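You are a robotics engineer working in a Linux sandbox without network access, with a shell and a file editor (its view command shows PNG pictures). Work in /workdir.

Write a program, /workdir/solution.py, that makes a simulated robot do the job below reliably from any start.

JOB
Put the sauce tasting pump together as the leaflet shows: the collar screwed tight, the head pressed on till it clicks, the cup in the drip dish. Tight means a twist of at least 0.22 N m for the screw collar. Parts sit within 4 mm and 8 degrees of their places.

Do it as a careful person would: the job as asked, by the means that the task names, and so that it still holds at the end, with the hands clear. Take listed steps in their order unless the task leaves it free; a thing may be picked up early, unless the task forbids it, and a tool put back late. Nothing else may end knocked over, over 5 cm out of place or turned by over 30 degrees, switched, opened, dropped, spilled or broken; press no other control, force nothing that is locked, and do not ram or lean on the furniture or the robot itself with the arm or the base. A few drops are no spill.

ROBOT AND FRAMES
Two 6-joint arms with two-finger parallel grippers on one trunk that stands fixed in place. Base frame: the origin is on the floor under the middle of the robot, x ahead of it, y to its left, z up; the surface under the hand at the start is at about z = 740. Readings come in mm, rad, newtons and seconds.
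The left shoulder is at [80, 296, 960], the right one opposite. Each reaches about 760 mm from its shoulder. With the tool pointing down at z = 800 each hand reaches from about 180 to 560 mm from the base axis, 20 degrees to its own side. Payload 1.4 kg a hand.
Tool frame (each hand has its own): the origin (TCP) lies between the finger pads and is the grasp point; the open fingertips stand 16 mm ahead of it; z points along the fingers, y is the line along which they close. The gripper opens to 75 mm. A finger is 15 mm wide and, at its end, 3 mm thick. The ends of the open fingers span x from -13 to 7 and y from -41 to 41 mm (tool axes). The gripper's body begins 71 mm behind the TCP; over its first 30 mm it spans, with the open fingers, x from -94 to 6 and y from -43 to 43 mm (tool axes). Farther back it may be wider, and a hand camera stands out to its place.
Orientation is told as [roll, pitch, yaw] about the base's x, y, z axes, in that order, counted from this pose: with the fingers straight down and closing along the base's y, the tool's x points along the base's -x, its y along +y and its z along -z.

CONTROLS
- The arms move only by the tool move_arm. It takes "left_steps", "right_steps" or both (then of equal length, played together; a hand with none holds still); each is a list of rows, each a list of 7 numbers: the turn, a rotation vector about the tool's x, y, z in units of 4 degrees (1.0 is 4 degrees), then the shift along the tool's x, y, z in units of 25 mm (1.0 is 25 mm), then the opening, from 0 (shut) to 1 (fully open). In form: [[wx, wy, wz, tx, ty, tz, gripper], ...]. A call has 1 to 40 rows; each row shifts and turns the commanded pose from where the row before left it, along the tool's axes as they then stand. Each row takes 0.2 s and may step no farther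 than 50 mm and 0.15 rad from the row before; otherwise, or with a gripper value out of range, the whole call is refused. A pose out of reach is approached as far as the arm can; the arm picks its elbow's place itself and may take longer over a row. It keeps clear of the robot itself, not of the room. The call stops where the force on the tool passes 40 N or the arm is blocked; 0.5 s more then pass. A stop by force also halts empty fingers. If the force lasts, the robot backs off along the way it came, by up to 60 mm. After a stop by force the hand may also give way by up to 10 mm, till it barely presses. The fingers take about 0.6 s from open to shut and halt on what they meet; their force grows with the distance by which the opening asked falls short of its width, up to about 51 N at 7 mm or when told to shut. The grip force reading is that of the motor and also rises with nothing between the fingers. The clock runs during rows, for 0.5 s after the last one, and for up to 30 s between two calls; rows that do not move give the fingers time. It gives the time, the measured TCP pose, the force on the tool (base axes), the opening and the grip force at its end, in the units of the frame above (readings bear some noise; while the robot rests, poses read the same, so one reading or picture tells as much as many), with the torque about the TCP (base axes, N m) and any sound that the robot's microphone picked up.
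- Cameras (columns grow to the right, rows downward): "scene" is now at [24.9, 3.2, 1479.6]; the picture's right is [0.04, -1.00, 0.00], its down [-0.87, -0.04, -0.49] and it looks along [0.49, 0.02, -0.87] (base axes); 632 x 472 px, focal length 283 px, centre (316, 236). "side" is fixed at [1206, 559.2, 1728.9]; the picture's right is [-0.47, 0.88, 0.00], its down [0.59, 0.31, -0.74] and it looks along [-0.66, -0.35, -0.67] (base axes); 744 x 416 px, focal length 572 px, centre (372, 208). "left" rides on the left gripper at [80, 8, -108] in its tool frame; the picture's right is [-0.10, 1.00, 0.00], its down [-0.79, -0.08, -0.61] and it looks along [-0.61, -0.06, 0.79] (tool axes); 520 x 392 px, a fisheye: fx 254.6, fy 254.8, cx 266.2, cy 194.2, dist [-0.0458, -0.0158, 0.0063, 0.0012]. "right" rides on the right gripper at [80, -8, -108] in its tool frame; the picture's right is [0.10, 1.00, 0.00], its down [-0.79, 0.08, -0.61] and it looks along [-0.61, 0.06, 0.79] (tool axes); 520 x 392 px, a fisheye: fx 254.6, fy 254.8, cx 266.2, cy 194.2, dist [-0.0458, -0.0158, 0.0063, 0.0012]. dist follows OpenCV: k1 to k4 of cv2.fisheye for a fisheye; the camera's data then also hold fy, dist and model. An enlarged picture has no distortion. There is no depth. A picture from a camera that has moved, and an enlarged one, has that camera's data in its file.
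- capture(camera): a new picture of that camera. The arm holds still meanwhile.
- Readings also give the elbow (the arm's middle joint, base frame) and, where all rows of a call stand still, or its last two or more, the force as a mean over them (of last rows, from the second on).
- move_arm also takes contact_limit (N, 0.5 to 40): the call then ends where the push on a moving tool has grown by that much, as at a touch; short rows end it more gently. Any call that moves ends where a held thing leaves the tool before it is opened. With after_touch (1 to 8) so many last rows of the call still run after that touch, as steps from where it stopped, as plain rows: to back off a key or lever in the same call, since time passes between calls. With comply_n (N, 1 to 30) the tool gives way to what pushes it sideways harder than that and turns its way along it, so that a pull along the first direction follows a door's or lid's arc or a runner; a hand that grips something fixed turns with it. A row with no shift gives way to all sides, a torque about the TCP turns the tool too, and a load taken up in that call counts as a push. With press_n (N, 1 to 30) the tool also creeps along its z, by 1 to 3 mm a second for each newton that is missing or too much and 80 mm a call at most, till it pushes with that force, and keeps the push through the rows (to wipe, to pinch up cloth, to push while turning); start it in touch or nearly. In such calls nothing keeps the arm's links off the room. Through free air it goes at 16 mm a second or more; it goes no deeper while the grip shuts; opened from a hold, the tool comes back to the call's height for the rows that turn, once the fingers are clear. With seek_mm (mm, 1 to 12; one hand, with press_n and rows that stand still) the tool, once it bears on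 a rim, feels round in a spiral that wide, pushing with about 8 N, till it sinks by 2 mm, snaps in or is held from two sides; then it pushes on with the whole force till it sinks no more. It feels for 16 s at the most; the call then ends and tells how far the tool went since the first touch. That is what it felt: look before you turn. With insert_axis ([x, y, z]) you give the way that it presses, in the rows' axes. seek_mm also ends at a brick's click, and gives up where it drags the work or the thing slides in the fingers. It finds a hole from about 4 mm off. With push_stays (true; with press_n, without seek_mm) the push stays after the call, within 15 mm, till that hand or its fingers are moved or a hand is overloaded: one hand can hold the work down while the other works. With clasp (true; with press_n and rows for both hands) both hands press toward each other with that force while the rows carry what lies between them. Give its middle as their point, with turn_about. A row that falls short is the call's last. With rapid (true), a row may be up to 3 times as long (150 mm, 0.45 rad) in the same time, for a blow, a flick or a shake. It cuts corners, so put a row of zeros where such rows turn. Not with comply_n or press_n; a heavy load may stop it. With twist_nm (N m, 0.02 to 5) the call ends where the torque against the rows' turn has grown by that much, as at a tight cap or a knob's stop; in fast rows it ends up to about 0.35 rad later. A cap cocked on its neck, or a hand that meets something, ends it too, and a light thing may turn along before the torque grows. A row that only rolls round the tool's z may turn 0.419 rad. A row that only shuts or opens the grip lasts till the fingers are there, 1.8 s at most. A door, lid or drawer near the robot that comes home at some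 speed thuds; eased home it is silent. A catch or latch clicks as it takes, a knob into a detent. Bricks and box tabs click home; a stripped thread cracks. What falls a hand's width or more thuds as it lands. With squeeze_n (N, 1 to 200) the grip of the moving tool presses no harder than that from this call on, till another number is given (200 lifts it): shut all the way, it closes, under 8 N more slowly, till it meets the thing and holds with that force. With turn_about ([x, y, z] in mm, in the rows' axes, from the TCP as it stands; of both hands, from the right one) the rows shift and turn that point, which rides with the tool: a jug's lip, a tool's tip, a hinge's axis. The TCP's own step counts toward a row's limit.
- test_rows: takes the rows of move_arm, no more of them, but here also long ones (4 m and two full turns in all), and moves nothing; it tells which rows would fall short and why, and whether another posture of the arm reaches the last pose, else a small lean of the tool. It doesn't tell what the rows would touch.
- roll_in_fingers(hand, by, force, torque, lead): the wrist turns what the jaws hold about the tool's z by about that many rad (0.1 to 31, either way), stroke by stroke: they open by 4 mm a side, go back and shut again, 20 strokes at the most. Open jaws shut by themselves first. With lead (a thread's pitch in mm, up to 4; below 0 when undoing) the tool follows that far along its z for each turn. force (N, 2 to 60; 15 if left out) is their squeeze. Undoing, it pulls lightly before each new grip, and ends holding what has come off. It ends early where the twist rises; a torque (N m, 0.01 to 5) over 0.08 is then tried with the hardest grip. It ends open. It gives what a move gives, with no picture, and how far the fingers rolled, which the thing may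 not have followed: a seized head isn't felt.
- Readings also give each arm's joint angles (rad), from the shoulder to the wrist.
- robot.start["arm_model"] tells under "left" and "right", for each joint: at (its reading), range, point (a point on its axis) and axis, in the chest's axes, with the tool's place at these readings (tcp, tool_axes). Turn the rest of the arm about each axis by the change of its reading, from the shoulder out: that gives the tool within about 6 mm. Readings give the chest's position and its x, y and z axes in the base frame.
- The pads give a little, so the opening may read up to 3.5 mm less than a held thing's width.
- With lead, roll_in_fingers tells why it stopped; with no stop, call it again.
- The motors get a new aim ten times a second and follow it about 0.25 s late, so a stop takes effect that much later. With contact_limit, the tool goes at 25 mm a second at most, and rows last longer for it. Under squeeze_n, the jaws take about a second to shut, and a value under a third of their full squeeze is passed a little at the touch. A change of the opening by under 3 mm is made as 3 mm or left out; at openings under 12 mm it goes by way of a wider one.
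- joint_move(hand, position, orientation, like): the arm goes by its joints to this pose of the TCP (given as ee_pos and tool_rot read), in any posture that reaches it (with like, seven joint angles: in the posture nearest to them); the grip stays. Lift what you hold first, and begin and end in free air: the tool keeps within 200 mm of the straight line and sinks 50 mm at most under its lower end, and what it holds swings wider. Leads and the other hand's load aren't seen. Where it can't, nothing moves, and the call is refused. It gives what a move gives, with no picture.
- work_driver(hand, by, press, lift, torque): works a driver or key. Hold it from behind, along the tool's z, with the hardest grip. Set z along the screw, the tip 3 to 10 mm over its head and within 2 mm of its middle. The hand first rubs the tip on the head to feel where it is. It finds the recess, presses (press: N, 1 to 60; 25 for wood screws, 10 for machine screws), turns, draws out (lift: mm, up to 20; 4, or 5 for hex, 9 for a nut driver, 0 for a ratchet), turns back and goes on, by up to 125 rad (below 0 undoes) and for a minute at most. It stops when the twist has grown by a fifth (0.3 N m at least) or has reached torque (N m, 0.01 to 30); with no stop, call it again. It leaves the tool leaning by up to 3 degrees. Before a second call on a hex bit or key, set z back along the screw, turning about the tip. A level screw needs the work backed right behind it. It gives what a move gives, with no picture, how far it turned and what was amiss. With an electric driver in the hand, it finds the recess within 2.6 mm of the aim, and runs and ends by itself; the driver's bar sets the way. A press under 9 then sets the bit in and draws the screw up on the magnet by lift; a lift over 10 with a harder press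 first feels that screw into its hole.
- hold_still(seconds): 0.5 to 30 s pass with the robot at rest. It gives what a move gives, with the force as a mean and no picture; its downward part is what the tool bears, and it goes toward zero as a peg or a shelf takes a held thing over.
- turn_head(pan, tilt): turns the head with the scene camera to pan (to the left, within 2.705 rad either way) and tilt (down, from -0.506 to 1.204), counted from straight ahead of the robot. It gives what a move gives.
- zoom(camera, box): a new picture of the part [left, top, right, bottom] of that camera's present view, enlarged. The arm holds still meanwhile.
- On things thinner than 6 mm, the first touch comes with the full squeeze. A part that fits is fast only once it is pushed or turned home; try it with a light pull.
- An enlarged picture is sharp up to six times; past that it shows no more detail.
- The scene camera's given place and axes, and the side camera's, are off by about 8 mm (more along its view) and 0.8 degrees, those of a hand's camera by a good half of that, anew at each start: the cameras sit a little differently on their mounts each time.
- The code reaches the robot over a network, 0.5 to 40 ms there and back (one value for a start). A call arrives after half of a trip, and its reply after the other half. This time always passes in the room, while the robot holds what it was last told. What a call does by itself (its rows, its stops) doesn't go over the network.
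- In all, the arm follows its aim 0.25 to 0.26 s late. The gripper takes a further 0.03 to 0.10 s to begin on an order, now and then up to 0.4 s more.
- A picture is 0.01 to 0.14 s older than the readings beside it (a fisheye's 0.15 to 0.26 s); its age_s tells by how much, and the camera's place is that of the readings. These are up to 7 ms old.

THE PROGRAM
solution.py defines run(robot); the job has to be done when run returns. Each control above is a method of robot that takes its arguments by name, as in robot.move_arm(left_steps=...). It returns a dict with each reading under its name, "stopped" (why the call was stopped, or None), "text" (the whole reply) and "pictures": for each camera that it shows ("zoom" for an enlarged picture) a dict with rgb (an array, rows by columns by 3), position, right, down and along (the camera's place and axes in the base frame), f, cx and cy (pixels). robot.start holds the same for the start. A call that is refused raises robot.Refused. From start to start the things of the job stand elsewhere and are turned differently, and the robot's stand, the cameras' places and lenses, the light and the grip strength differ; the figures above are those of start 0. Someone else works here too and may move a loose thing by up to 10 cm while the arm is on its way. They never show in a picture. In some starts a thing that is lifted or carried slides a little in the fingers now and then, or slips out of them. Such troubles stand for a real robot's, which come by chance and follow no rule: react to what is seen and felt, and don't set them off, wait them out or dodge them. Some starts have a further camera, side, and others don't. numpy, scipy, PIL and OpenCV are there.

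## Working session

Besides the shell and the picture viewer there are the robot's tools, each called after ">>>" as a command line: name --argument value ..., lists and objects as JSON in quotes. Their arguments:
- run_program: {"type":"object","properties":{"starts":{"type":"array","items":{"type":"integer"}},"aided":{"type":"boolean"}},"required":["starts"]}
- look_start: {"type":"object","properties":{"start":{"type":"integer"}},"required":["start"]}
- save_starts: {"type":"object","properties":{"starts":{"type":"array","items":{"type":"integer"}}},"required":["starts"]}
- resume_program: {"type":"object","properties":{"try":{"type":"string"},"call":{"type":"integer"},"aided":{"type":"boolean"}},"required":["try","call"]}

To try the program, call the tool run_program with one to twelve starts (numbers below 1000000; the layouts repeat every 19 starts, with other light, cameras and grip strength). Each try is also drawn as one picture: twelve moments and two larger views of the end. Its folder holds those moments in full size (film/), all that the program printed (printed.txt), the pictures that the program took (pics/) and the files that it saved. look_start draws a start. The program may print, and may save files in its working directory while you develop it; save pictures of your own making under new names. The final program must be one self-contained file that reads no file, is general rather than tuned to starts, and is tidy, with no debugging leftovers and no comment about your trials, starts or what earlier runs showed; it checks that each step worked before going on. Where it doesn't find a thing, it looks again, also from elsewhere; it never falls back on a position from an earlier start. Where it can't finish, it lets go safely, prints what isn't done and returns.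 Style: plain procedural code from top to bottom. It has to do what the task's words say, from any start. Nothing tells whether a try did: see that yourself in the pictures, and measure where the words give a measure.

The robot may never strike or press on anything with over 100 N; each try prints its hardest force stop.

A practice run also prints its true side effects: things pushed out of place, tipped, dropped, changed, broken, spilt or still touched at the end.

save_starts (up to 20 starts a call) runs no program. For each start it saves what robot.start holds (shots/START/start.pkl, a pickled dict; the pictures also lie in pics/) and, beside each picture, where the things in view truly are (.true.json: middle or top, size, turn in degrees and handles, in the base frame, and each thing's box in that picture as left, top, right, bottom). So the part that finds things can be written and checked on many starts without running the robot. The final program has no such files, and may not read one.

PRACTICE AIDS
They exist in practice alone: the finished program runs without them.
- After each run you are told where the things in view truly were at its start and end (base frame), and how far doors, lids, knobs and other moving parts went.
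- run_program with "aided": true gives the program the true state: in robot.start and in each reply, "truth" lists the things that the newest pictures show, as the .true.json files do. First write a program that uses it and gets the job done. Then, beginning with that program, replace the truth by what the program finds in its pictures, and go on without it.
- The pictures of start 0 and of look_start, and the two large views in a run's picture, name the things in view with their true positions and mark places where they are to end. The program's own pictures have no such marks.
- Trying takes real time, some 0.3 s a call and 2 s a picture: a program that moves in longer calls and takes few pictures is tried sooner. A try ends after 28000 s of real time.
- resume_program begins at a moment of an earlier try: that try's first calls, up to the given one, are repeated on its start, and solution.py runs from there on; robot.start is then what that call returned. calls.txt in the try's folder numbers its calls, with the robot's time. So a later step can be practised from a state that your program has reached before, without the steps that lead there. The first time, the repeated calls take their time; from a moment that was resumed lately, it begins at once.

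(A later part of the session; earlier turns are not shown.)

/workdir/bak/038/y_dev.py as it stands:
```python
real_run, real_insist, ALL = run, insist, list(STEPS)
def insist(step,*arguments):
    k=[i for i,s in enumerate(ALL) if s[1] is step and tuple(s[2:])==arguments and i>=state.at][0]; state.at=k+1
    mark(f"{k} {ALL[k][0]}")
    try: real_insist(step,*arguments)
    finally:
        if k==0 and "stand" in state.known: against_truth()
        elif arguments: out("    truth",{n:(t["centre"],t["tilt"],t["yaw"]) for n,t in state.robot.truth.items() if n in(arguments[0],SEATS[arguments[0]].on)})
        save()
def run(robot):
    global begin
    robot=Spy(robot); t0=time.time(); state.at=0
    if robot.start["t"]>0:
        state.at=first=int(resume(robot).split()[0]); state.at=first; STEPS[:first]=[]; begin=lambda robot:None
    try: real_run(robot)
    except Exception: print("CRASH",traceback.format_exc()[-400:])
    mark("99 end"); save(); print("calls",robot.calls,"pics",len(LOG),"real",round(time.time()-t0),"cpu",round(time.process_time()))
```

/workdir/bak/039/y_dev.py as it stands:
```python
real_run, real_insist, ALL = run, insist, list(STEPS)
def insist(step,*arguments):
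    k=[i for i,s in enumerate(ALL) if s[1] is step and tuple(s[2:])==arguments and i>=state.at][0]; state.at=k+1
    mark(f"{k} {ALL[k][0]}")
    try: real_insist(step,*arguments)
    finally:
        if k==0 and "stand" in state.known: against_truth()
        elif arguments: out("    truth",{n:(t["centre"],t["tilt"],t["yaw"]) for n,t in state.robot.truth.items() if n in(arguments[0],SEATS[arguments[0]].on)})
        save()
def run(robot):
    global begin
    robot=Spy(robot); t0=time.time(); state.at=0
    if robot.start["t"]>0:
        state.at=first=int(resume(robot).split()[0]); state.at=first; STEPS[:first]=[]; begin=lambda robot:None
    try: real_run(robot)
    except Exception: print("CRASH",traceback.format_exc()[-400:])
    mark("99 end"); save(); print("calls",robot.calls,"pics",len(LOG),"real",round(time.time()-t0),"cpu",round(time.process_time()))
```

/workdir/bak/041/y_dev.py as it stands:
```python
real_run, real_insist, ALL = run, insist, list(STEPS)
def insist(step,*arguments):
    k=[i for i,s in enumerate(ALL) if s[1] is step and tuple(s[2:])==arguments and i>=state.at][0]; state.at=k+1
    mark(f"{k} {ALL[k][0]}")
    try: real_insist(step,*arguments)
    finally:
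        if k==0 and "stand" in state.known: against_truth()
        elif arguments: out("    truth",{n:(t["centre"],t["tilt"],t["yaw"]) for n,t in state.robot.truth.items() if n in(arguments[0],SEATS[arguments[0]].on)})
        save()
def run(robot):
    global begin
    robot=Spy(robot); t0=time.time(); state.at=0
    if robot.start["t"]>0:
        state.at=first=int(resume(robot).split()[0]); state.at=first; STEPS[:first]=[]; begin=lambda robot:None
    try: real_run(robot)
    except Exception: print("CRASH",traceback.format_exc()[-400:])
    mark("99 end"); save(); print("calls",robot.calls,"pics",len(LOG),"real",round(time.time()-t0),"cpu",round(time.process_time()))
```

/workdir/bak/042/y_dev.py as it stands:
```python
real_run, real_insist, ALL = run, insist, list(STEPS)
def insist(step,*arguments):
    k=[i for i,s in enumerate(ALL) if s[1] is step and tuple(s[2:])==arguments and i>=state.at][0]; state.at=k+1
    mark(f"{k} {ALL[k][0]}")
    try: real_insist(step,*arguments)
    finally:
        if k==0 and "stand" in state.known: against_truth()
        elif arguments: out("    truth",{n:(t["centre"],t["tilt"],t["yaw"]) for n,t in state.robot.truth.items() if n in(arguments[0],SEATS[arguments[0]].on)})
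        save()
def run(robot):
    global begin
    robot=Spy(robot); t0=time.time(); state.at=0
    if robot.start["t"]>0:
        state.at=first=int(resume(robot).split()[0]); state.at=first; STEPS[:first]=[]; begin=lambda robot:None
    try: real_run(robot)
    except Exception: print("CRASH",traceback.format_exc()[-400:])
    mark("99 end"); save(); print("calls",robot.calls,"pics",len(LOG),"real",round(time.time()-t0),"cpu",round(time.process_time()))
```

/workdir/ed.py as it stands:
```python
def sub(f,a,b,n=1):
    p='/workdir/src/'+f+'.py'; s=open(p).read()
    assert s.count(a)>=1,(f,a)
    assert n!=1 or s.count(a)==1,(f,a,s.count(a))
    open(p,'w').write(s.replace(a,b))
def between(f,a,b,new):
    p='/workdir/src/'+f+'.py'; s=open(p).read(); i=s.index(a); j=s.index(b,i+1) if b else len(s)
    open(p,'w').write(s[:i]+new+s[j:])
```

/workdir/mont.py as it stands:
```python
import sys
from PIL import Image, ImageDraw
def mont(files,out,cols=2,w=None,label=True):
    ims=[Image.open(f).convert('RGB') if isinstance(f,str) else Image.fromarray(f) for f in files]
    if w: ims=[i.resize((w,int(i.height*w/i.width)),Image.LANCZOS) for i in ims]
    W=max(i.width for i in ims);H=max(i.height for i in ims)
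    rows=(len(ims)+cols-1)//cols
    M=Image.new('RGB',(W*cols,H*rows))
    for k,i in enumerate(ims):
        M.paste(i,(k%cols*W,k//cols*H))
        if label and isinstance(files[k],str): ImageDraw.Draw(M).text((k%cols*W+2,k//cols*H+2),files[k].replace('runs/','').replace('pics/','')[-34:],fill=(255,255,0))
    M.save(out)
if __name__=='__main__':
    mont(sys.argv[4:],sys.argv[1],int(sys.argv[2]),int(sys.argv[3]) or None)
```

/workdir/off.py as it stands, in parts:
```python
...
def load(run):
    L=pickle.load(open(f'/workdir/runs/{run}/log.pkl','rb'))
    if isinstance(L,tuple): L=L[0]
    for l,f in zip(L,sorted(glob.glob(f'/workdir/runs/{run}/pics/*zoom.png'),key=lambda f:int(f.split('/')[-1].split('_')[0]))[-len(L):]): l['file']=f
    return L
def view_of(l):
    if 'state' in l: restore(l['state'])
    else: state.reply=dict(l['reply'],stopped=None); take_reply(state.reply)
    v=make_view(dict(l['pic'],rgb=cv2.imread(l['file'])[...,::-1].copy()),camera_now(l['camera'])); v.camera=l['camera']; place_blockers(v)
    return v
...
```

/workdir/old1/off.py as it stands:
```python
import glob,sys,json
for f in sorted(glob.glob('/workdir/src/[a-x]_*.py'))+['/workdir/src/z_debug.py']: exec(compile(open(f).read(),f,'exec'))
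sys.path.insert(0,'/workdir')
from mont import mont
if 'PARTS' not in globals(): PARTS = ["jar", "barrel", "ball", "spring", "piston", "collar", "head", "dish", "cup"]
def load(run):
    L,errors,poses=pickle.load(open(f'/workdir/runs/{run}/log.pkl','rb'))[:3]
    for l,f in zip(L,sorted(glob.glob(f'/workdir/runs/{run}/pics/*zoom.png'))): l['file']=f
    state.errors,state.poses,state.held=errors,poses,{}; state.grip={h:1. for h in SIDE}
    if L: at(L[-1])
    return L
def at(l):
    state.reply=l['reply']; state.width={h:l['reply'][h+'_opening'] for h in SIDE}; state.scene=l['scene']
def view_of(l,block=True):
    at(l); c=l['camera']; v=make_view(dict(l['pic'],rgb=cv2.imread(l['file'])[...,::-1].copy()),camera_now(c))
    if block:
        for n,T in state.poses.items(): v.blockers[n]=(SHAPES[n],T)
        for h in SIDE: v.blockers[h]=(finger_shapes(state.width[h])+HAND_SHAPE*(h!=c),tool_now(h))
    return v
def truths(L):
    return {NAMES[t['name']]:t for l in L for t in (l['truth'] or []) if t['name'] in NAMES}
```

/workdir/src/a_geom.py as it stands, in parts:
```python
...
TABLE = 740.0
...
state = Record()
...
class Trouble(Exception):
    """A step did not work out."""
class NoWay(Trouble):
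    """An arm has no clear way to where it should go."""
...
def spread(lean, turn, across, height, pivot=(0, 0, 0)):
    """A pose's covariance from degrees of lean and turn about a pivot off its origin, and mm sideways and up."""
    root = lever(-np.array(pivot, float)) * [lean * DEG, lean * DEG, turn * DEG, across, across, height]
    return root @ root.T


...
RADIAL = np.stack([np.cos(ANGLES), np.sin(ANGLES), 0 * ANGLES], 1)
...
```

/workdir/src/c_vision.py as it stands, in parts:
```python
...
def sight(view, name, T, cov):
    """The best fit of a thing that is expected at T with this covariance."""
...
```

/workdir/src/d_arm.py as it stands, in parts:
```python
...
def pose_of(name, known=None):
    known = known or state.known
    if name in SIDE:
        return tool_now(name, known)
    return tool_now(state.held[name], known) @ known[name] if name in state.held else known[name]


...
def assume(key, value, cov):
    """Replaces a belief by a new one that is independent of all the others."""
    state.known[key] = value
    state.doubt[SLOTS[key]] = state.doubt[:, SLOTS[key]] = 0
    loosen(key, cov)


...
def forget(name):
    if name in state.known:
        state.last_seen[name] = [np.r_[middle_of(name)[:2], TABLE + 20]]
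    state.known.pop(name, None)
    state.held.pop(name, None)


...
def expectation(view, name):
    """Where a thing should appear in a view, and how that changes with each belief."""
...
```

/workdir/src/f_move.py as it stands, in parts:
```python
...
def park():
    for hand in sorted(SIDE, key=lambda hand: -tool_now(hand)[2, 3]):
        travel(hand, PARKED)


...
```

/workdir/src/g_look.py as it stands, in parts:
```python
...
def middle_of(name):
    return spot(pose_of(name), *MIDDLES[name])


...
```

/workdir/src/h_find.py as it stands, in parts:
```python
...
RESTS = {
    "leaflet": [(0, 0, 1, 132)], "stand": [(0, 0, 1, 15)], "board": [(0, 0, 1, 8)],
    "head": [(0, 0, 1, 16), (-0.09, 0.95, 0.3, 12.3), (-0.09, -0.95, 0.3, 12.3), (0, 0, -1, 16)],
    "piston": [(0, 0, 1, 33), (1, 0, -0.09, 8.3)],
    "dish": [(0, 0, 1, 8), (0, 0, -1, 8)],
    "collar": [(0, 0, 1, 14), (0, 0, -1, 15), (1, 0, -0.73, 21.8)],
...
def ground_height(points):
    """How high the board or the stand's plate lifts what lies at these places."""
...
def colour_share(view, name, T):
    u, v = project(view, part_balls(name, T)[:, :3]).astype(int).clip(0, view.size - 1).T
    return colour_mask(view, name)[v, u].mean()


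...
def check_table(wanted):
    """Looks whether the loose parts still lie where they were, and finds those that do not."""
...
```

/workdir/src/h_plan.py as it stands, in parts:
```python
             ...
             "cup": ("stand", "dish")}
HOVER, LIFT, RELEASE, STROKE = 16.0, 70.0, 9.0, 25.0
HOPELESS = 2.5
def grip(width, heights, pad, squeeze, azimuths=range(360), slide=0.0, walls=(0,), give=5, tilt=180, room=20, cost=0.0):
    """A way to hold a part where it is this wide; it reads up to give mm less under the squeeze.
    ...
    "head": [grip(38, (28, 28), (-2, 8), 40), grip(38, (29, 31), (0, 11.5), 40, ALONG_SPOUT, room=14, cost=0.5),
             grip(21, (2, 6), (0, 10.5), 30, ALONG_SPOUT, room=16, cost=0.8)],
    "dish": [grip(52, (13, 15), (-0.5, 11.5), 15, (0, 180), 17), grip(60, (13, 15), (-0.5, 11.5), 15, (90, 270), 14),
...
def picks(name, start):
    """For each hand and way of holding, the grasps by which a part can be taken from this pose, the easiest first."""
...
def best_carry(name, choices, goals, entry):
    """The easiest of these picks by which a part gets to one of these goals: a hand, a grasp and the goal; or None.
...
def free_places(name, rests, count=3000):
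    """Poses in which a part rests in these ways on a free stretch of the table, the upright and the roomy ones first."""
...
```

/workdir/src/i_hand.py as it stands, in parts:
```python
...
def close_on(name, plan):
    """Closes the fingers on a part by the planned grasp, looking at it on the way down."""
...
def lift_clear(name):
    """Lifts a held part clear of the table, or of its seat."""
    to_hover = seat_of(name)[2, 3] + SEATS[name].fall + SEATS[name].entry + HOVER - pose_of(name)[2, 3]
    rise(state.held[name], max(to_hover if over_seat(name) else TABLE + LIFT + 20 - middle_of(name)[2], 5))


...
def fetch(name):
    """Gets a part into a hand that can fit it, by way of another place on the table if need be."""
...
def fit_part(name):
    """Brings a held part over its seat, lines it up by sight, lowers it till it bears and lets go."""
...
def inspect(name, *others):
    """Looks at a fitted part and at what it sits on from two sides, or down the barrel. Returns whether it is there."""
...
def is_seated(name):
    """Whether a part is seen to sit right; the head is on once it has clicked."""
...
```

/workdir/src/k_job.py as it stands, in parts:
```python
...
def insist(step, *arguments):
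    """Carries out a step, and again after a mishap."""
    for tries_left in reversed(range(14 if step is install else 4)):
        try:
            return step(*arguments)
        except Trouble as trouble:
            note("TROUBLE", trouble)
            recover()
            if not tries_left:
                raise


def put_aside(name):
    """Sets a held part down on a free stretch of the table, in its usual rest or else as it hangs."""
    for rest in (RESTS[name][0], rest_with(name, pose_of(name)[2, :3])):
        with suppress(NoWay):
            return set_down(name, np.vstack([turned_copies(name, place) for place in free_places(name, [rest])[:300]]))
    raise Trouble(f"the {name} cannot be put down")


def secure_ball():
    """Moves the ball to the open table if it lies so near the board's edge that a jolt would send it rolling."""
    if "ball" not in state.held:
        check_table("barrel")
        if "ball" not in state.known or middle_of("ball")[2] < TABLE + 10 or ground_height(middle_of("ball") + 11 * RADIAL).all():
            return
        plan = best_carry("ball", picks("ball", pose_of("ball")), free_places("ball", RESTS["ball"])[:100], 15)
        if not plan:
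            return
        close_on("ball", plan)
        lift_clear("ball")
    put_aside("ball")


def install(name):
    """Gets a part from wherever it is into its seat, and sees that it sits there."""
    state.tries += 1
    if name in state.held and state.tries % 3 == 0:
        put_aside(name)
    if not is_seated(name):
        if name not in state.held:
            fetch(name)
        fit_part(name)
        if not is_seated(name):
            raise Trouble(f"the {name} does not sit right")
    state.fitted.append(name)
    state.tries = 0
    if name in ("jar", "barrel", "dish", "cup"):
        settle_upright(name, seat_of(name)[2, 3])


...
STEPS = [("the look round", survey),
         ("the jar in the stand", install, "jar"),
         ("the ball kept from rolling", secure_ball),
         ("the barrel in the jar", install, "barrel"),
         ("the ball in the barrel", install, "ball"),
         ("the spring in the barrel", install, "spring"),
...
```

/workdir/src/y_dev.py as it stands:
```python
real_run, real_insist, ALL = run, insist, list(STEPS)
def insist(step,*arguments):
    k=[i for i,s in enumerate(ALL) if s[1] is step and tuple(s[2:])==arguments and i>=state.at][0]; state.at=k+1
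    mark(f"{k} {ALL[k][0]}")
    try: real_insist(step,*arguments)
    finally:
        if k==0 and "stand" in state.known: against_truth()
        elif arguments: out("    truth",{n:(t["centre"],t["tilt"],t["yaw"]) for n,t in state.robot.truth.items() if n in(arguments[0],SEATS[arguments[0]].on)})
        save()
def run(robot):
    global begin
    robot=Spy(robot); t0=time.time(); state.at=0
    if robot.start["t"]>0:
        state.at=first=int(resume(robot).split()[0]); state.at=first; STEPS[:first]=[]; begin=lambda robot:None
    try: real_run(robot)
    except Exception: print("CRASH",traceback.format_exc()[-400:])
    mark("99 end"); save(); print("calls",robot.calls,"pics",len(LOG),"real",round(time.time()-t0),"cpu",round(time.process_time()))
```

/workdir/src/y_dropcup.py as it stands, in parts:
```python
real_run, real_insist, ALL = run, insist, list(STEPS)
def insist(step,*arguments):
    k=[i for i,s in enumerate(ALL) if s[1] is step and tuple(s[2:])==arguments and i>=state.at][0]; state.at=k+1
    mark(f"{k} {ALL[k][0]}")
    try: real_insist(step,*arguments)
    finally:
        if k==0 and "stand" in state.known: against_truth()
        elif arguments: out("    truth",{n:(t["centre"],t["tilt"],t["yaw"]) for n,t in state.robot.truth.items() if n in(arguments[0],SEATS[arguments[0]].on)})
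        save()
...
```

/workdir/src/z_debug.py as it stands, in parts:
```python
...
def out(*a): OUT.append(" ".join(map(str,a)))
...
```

```bash
cd /workdir; cat > /tmp/q.py <<'E'
exec(open('/workdir/off.py').read())
VERBOSE=False
import re
for run in sorted(glob.glob('runs/047_*')):
    L=load(run.split('/')[1]); txt=open(run+'/out.txt').read()
    res={}
    for step,under,top in ((8,'piston','collar'),(13,'dish','cup')):
        seg=txt.split(f'== {step} ')[1].split('\n== ')[0]
        lines=seg.split('\n'); k=[i for i,l in enumerate(lines) if 'in seat' in l][-1]
        idx=sorted({int(m) for l in lines[k-5:k] for m in re.findall(r'#(\d+) ',l)})[-2:]
        for i in idx:
            v=view_of(L[i]); T,H=expectation(v,under); fit=sight(v,under,T,2*H@state.doubt@H.T+spread(2,2,2,2))
            res.setdefault(under,[]).append(f"q{fit.quality:.2f} sh{fit.share:.2f} c{colour_share(v,under,fit.T):.2f}")
    print(run,res)
E
python /tmp/q.py
```

```text
runs/047_start160 {'piston': ['q0.49 sh0.25 c0.33', 'q0.84 sh0.38 c0.67'], 'dish': ['q0.48 sh0.59 c0.72', 'q0.59 sh0.81 c0.63']}
runs/047_start161 {'piston': ['q0.89 sh0.39 c0.67', 'q0.85 sh0.40 c0.67'], 'dish': ['q0.38 sh0.55 c0.24', 'q0.59 sh0.60 c0.22']}
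runs/047_start162 {'piston': ['q0.73 sh0.38 c0.67', 'q0.87 sh0.39 c0.67'], 'dish': ['q0.73 sh0.79 c0.57', 'q0.75 sh0.75 c0.61']}
runs/047_start163 {'piston': ['q0.89 sh0.39 c0.67', 'q0.85 sh0.41 c0.67'], 'dish': ['q0.69 sh0.79 c0.84', 'q0.67 sh0.78 c0.65']}
runs/047_start164 {'piston': ['q0.67 sh0.32 c0.67', 'q0.84 sh0.37 c0.67'], 'dish': ['q0.68 sh0.74 c0.71', 'q0.62 sh0.78 c0.62']}
runs/047_start165 {'piston': ['q0.89 sh0.38 c0.67', 'q0.90 sh0.37 c0.67'], 'dish': ['q0.71 sh0.69 c0.60', 'q0.72 sh0.77 c0.63']}
runs/047_start166 {'piston': ['q0.92 sh0.18 c0.60', 'q0.83 sh0.41 c0.67'], 'dish': ['q0.47 sh0.52 c0.72', 'q0.63 sh0.76 c0.63']}
runs/047_start167 {'piston': ['q0.87 sh0.38 c0.67', 'q0.86 sh0.38 c0.67'], 'dish': ['q0.58 sh0.43 c0.72', 'q0.60 sh0.79 c0.70']}
runs/047_start168 {'piston': ['q0.86 sh0.35 c0.67', 'q0.89 sh0.39 c0.67'], 'dish': ['q0.57 sh0.38 c0.72', 'q0.64 sh0.78 c0.77']}
runs/047_start169 {'piston': ['q0.84 sh0.38 c0.67', 'q0.84 sh0.39 c0.67'], 'dish': ['q0.44 sh0.60 c0.65', 'q0.72 sh0.80 c0.64']}
```

```bash
cd /workdir; grep -n "class " -A3 src/a_geom.py src/d_arm.py | head -30; grep -n "def forget" -A14 src/d_arm.py; grep -n "def settle_upright" -A14 src/*.py; cat src/y_drop.py
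```

```text
src/a_geom.py:27:class Trouble(Exception):
src/a_geom.py-28-    """A step did not work out."""
src/a_geom.py-29-
src/a_geom.py-30-
src/a_geom.py:31:class NoWay(Trouble):
src/a_geom.py-32-    """An arm has no clear way to where it should go."""
src/a_geom.py-33-
src/a_geom.py-34-
121:def forget(name):
122-    if name in state.known:
123-        state.last_seen[name] = [np.r_[middle_of(name)[:2], TABLE + 20]]
124-    state.known.pop(name, None)
125-    state.held.pop(name, None)
126-
127-
128-def shake_play(hand, travelled):
129-    """What was learnt about the play of a joint fades as that joint moves."""
130-    kept, slots = np.exp(-np.abs(travelled) / 0.03), SLOTS[hand][PLAY]
131-    state.known[hand][PLAY] *= kept
132-    state.doubt[slots] *= kept[:, None]
133-    state.doubt[:, slots] *= kept
134-    state.doubt[slots, slots] += (1 - kept ** 2) * PLAY_SIZE ** 2
135-
src/d_arm.py:171:def settle_upright(name, height):
src/d_arm.py-172-    """Corrects all beliefs by the fact that a thing stands upright at this height."""
src/d_arm.py-173-    T = pose_of(name)
src/d_arm.py-174-    A = np.eye(len(state.doubt))[SLOTS[name][[0, 1, 5]]]
src/d_arm.py-175-    correct(A, [-T[1, 2], T[0, 2], T[2, 3] - height], np.diag([0.1 * DEG, 0.1 * DEG, 0.15]) ** 2)
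real_hover=hover; DROPS={}; R=np.random.default_rng()
def hover(name,goals,entry):
    if DROPS.get(name,0)<=0: return real_hover(name,goals,entry)
    DROPS[name]-=1
    hand=state.held[name]; goal=easiest_goal(name,goals,entry)
    q=solve_joints(hand, shift(z=entry+HOVER+12)@goal@inv(state.known[name]))
    travel(OTHER[hand],PARKED)
    way=route(hand,q); k=R.integers(len(way))
    for s in way[:k]: sweep(hand,s)
    start,end=solve_joints(hand,state.aim[hand]),as_read(hand,way[k])
    poses=links(hand,np.linspace(start,end,21))[-1]
    pace=np.abs([norm(motion_between(A,B).reshape(2,3),axis=1) for A,B in zip(poses,poses[1:])]).max(0)
    count=int(20*max(pace[0]/0.13,pace[1]/38))+3
    aims=links(hand,start+eased(count)[:,None]*(end-start))[-1][:min(R.integers(2,count+1),40)]
    poses=np.array([state.aim[hand],*aims]); steps=inv(poses[:-1])@poses[1:]
    g=np.full(len(steps),state.grip[hand]); g[-2:]=min((state.hold.width+14)/75,1)
    rows=np.column_stack([Rotation.from_matrix(steps[:,:3,:3]).as_rotvec()/(4*DEG),steps[:,:3,3]/25,g])
    command("move_arm",**{hand+"_steps":rows.tolist()}); state.aim[hand]=reading(hand); state.grip[hand]=g[-1]
    print("    drop",name,np.round(middle_of(name)),round(pose_of(name)[2,2],1),"call",state.robot.calls)
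    set_fingers(hand,0,10); state.robot.hold_still(seconds=1); command("hold_still",seconds=1)
    t=[t for t in state.robot.r.capture(camera="scene").get("truth",[]) if NAMES.get(t["name"])==name]; state.robot.calls+=1
    print("      ->",t and (t[0]["centre"],t[0]["tilt"]))
    state.tries=0
    raise Trouble("dropped")
```

```bash
cd /workdir; python - <<'E'
from ed import *
sub('a_geom','''class NoWay(Trouble):
    """An arm has no clear way to where it should go."""
''','''class NoWay(Trouble):
    """An arm has no clear way to where it should go."""


class GivenUp(Exception):
    """A step did not work out however often it was tried."""
''')
sub('h_plan','grip(21, (2, 6), (0, 10.5)','grip(21, (1.5, 3.5), (0, 10.5)')
sub('h_plan','''HOVER, LIFT, RELEASE''','''# Parts that may drag the one beneath them out of its seat when they are taken up again.
BENEATH = {"collar": "piston", "cup": "dish"}
HOVER, LIFT, RELEASE''')
sub('k_job','range(14 if step is install else 4)','range(20 if step is install else 4)')
sub('k_job','''            if not tries_left:
                raise
''','''            if not tries_left:
                raise GivenUp(trouble)
''')
between('k_job','def secure_ball():','    state.fitted.append(name)','''def move_aside(name):
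    """Takes a part to a free stretch of the table, if a hand can get at it."""
    if name not in state.held:
        if name not in state.known:
            check_table(name)
        plan = best_carry(name, picks(name, pose_of(name)), free_places(name, RESTS[name])[:100], 15)
        if not plan:
            return
        close_on(name, plan)
        lift_clear(name)
    put_aside(name)


def secure_ball():
    """Moves the ball to the open table if it lies so near the board's edge that a jolt would send it rolling."""
    if "ball" not in state.held:
        check_table("barrel")
        if "ball" not in state.known or middle_of("ball")[2] < TABLE + 10 or ground_height(middle_of("ball") + 11 * RADIAL).all():
            return
    move_aside("ball")


def start_over(name):
    """Finds the part that has gone from beneath this one, and fits both again."""
    beneath, state.tries = BENEATH[name], 0
    forget(beneath)
    state.fitted.remove(beneath)
    state.fallen.add(beneath)
    for step, part in ((check_table, beneath), (move_aside, name), (install, beneath), (install, name)):
        insist(step, part)


def install(name):
    """Gets a part from wherever it is into its seat, and sees that it sits there."""
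    state.tries += 1
    if name in state.held and state.tries % 3 == 0:
        put_aside(name)
    seated = is_seated(name)
    if not seated:
        if name not in state.held:
            fetch(name)
        fit_part(name)
    if state.tries > 1 and name in BENEATH and not inspect(BENEATH[name]):
        return start_over(name)
    if not (seated or is_seated(name)):
        raise Trouble(f"the {name} does not sit right")
''')
sub('y_dev','''def insist(step,*arguments):
    k=''','''DEPTH=[0]
def insist(step,*arguments):
    if DEPTH[0]: out("    nested",step.__name__,arguments); print("    nested",step.__name__,arguments); return real_insist(step,*arguments)
    k=''')
sub('y_dev','''    try: real_insist(step,*arguments)
    finally:
''','''    DEPTH[0]=1
    try: real_insist(step,*arguments)
    finally:
        DEPTH[0]=0
''')
E
cat ed.py; cat build.sh; tail -50 src/k_job.py | head -22
cat > src/y_lose.py <<'E'
real_install=install; LOSE=["dish","piston"]
def install(name):
    if name in BENEATH and BENEATH[name] in LOSE:
        b=BENEATH[name]; LOSE.remove(b); T=pose_of(b); state.fitted.remove(b)
        move_aside(b); park(); print("lost",b,middle_of(b)); assume(b,T,spread(.5,.5,.5,.5)); state.fitted.append(b); state.tries=1
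    return real_install(name)
STEPS[:]=[(s[0],install if s[1] is real_install else s[1],*s[2:]) for s in STEPS]
E
grep "^== " runs/047_start160/out.txt
```

```text
def sub(f,a,b,n=1):
    p='/workdir/src/'+f+'.py'; s=open(p).read()
    assert s.count(a)>=1,(f,a)
    assert n!=1 or s.count(a)==1,(f,a,s.count(a))
    open(p,'w').write(s.replace(a,b))
def between(f,a,b,new):
    p='/workdir/src/'+f+'.py'; s=open(p).read(); i=s.index(a); j=s.index(b,i+1) if b else len(s)
    open(p,'w').write(s[:i]+new+s[j:])
cd /workdir/src; cat [a-x]_*.py z_debug.py $1 > ../solution.py

def begin(robot):
    state.robot, state.lenses = robot, robot.start["pictures"]
    state.known, state.doubt = {}, np.zeros((SLOTS["leaflet"][-1] + 1,) * 2)
    state.joints, state.width, state.aim, state.grip = {}, {}, {}, {hand: 1.0 for hand in SIDE}
    state.rest, state.mistaken, state.last_seen, state.fallen = {}, [], {}, set()
    state.squeezing = {hand: False for hand in SIDE}
    state.held, state.finder, state.fitted, state.failed, state.clicked, state.tries = {}, {}, [], [], False, 0
    for hand in SIDE:
        assume(hand, ERROR_MEANS.copy(), np.diag(ERROR_SIZES ** 2))
    take_reply(robot.start)


STEPS = [("the look round", survey),
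         ("the jar in the stand", install, "jar"),
         ("the ball kept from rolling", secure_ball),
         ("the barrel in the jar", install, "barrel"),
         ("the ball in the barrel", install, "ball"),
         ("the spring in the barrel", install, "spring"),
         ("the piston in the barrel", install, "piston"),
         ("the barrel in the middle of the jar", straighten, "barrel"),
         ("the collar on the jar", install, "collar"),
== 0 the look round at call 0 t 0
== 1 the jar in the stand at call 75 t 110
== 2 the ball kept from rolling at call 184 t 208
== 3 the barrel in the jar at call 189 t 217
== 4 the ball in the barrel at call 411 t 430
== 5 the spring in the barrel at call 523 t 548
== 6 the piston in the barrel at call 662 t 701
== 7 the barrel in the middle of the jar at call 764 t 798
== 8 the collar on the jar at call 840 t 879
== 9 the collar screwed tight at call 977 t 1010
== 10 the head clicked on at call 1167 t 1247
== 11 the head upright at call 1264 t 1344
== 12 the dish in its frame at call 1270 t 1351
== 13 the cup in the dish at call 1367 t 1467
== 14 the spout over the cup at call 1518 t 1635
== 15 the cup in the middle of the dish at call 1525 t 1644
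== 99 end at call 1536 t 1666
```

```bash
cd /workdir; sh build.sh "y_lose.py y_dev.py"; python -c "import solution"
```

```text
(no output)
```

>>> resume_program --try "047_start160" --call 840

```text
start 160: the program ran to its end; ended at 2972 s after 1900 calls; force stops 0; side effects: none; picture: runs/048_start160/film.png
truly, at the start (base frame, mm): square pump jar middle [520.0, -301.0, 792.0], turned -129.0 degrees; pump barrel middle [296.0, 14.0, 758.0], turned -85.0 degrees; valve ball middle [229.0, 246.0, 746.0], turned 129.0 degrees; pump spring middle [260.0, -89.0, 758.0], turned 133.0 degrees; pump piston middle [427.0, 73.0, 773.0], turned -165.0 degrees; drip dish middle [310.0, -412.0, 748.0], turned 26.0 degrees; tasting cup middle [366.0, -209.0, 758.0], turned -90.0 degrees; screw collar middle [567.0, -185.0, 754.0], turned 118.0 degrees; pump head middle [416.0, 169.0, 764.0], turned -119.0 degrees; drying board middle [384.0, 243.0, 767.0], turned -104.0 degrees; pump stand middle [408.0, -50.0, 760.0], turned -90.0 degrees; pump leaflet middle [609.0, 180.0, 873.0], turned -91.0 degrees
truly, at the end (base frame, mm): square pump jar middle [441.0, -51.0, 802.0], turned -90.0 degrees; pump barrel middle [441.0, -50.0, 813.0], turned 39.0 degrees; valve ball middle [441.0, -50.0, 815.0], turned 69.0 degrees; pump spring middle [441.0, -50.0, 832.0], turned 96.0 degrees; pump piston middle [441.0, -51.0, 883.0], turned -153.0 degrees; drip dish middle [369.0, -49.0, 758.0], turned 90.0 degrees; tasting cup middle [371.0, -50.0, 772.0], turned -159.0 degrees; screw collar middle [441.0, -51.0, 858.0], turned 56.0 degrees; pump head middle [412.0, -51.0, 920.0], turned -90.0 degrees; drying board middle [384.0, 243.0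, 767.0], turned -104.0 degrees
lost piston [ 300.04 -220.32  777.28]
    1028 TROUBLE the collar is stuck short of its seat
    nested check_table ('piston',)
    nested move_aside ('collar',)
    nested install ('piston',)
    nested install ('collar',)
lost dish [ 501.68 -415.53  747.26]
    nested check_table ('dish',)
    nested move_aside ('cup',)
    nested install ('dish',)
    nested install ('cup',)
calls 2740 pics 301 real 1295 cpu 260
```

```bash
cd /workdir; mkdir -p bak/043; cp src/*.py bak/043/; for d in runs/03[6-9]_* runs/04[0-7]_*; do [ -f $d/out.txt ] || continue; r=$(awk '/^== /{s=$2" "$4} /!!.*left the tool/{printf "[%s drop] ",s} /slipped away/{printf "[%s slipped] ",s} /^    slide/{printf "[%s slide] ",s} /FAILED/{printf "[%s FAILED] ",s}' $d/out.txt); echo "$(basename $d) $(grep -c '^== ' $d/out.txt) $r"; done | cut -c1-220 | awk 'NF>2'; ls -d runs/03[6-9]_* runs/04[0-7]_* | wc -l
```

```text
036_start64 0 [ drop] [ drop] 
036_start65 0 [ drop] [ drop] [ drop] [ drop] [ drop] 
036_start66 0 [ drop] [ drop] [ drop] [ drop] 
036_start67 0 [ drop] [ drop] 
037_start85 16 [12 cup drop] [12 cup drop] 
037_start86 11 [9 head FAILED] 
037_start89 4 [2 barrel FAILED] 
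038_start105 3 [1 jar slipped] [1 jar FAILED] 
038_start96 5 [3 ball FAILED] 
039_start105 12 [7 barrel slide] [10 head drop] [10 head FAILED] 
039_start115 6 [4 ball FAILED] 
039_start116 17 [7 barrel slide] 
039_start117 17 [3 barrel slide] [3 barrel slide] [7 barrel slide] 
039_start118 17 [7 barrel slide] [7 barrel slide] 
039_start124 17 [3 barrel drop] [7 barrel slide] 
039_start127 17 [1 jar slide] [1 jar slide] [7 barrel slide] [13 cup slide] 
039_start96 17 [7 barrel slide] 
040_start130 3 [12 dish slide] [12 dish slide] [12 dish slide] [12 dish FAILED] 
040_start131 3 [12 dish FAILED] 
040_start133 4 [13 cup FAILED] 
040_start135 4 [12 dish slide] [13 cup FAILED] 
041_start133 5 [13 cup drop] 
041_start137 3 [12 dish FAILED] 
042_start131 0 [ drop] [ drop] [ drop] [ drop] [ drop] [ drop] [ drop] [ drop] [ drop] [ drop] [ drop] [ drop] [ drop] [ drop] [ drop] 
042_start138 0 [ drop] [ drop] [ drop] [ drop] [ drop] [ drop] [ drop] [ drop] 
044_start133 0 [ drop] [ slide] 
044_start138 0 [ drop] [ slide] [ drop] 
045_start105 17 [7 barrel slide] 
045_start115 17 [2 ball drop] [4 ball drop] [7 barrel slide] 
045_start134 17 [7 barrel slide] 
045_start141 17 [7 barrel slide] [7 barrel slide] 
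045_start142 17 [7 barrel slide] [7 barrel slide] 
045_start144 17 [7 barrel slide] [7 barrel slide] [7 barrel slide] 
045_start145 17 [12 dish slide] 
046_start147 17 [7 barrel slide] 
046_start150 17 [3 barrel slide] [5 spring slide] [5 spring slide] 
046_start151 12 [7 barrel slide] [7 barrel slide] 
046_start152 17 [7 barrel slide] [7 barrel slide] 
046_start155 17 [7 barrel slide] 
046_start156 17 [7 barrel slide] [13 cup slide] 
046_start158 17 [3 barrel drop] [7 barrel slide] [13 cup slide] 
047_start160 17 [5 spring slide] [7 barrel slide] [13 cup slide] 
047_start161 17 [3 barrel drop] [7 barrel slide] [7 barrel slide] [7 barrel slide] [13 cup drop] [13 cup drop] [13 cup slipped] [13 cup drop] [13 cup slide] 
047_start162 17 [5 spring slide] [5 spring slide] [7 barrel slide] 
047_start163 17 [7 barrel slide] [7 barrel slide] 
047_start165 17 [3 barrel slide] [7 barrel slide] 
047_start166 17 [7 barrel slide] 
047_start168 17 [4 ball slide] 
047_start169 17 [7 barrel slide] [7 barrel slide] 
79
```

```bash
cd /workdir; cat > src/y_all.py <<'E'
DROPS.update({n:int(R.random()<p) for n,p in dict(jar=.6,barrel=.8,spring=.7,piston=.9,collar=.9,head=.9).items()})
E
sh build.sh "y_drop.py y_all.py y_dev.py"; python -c "import solution"
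```

```text
(no output)
```

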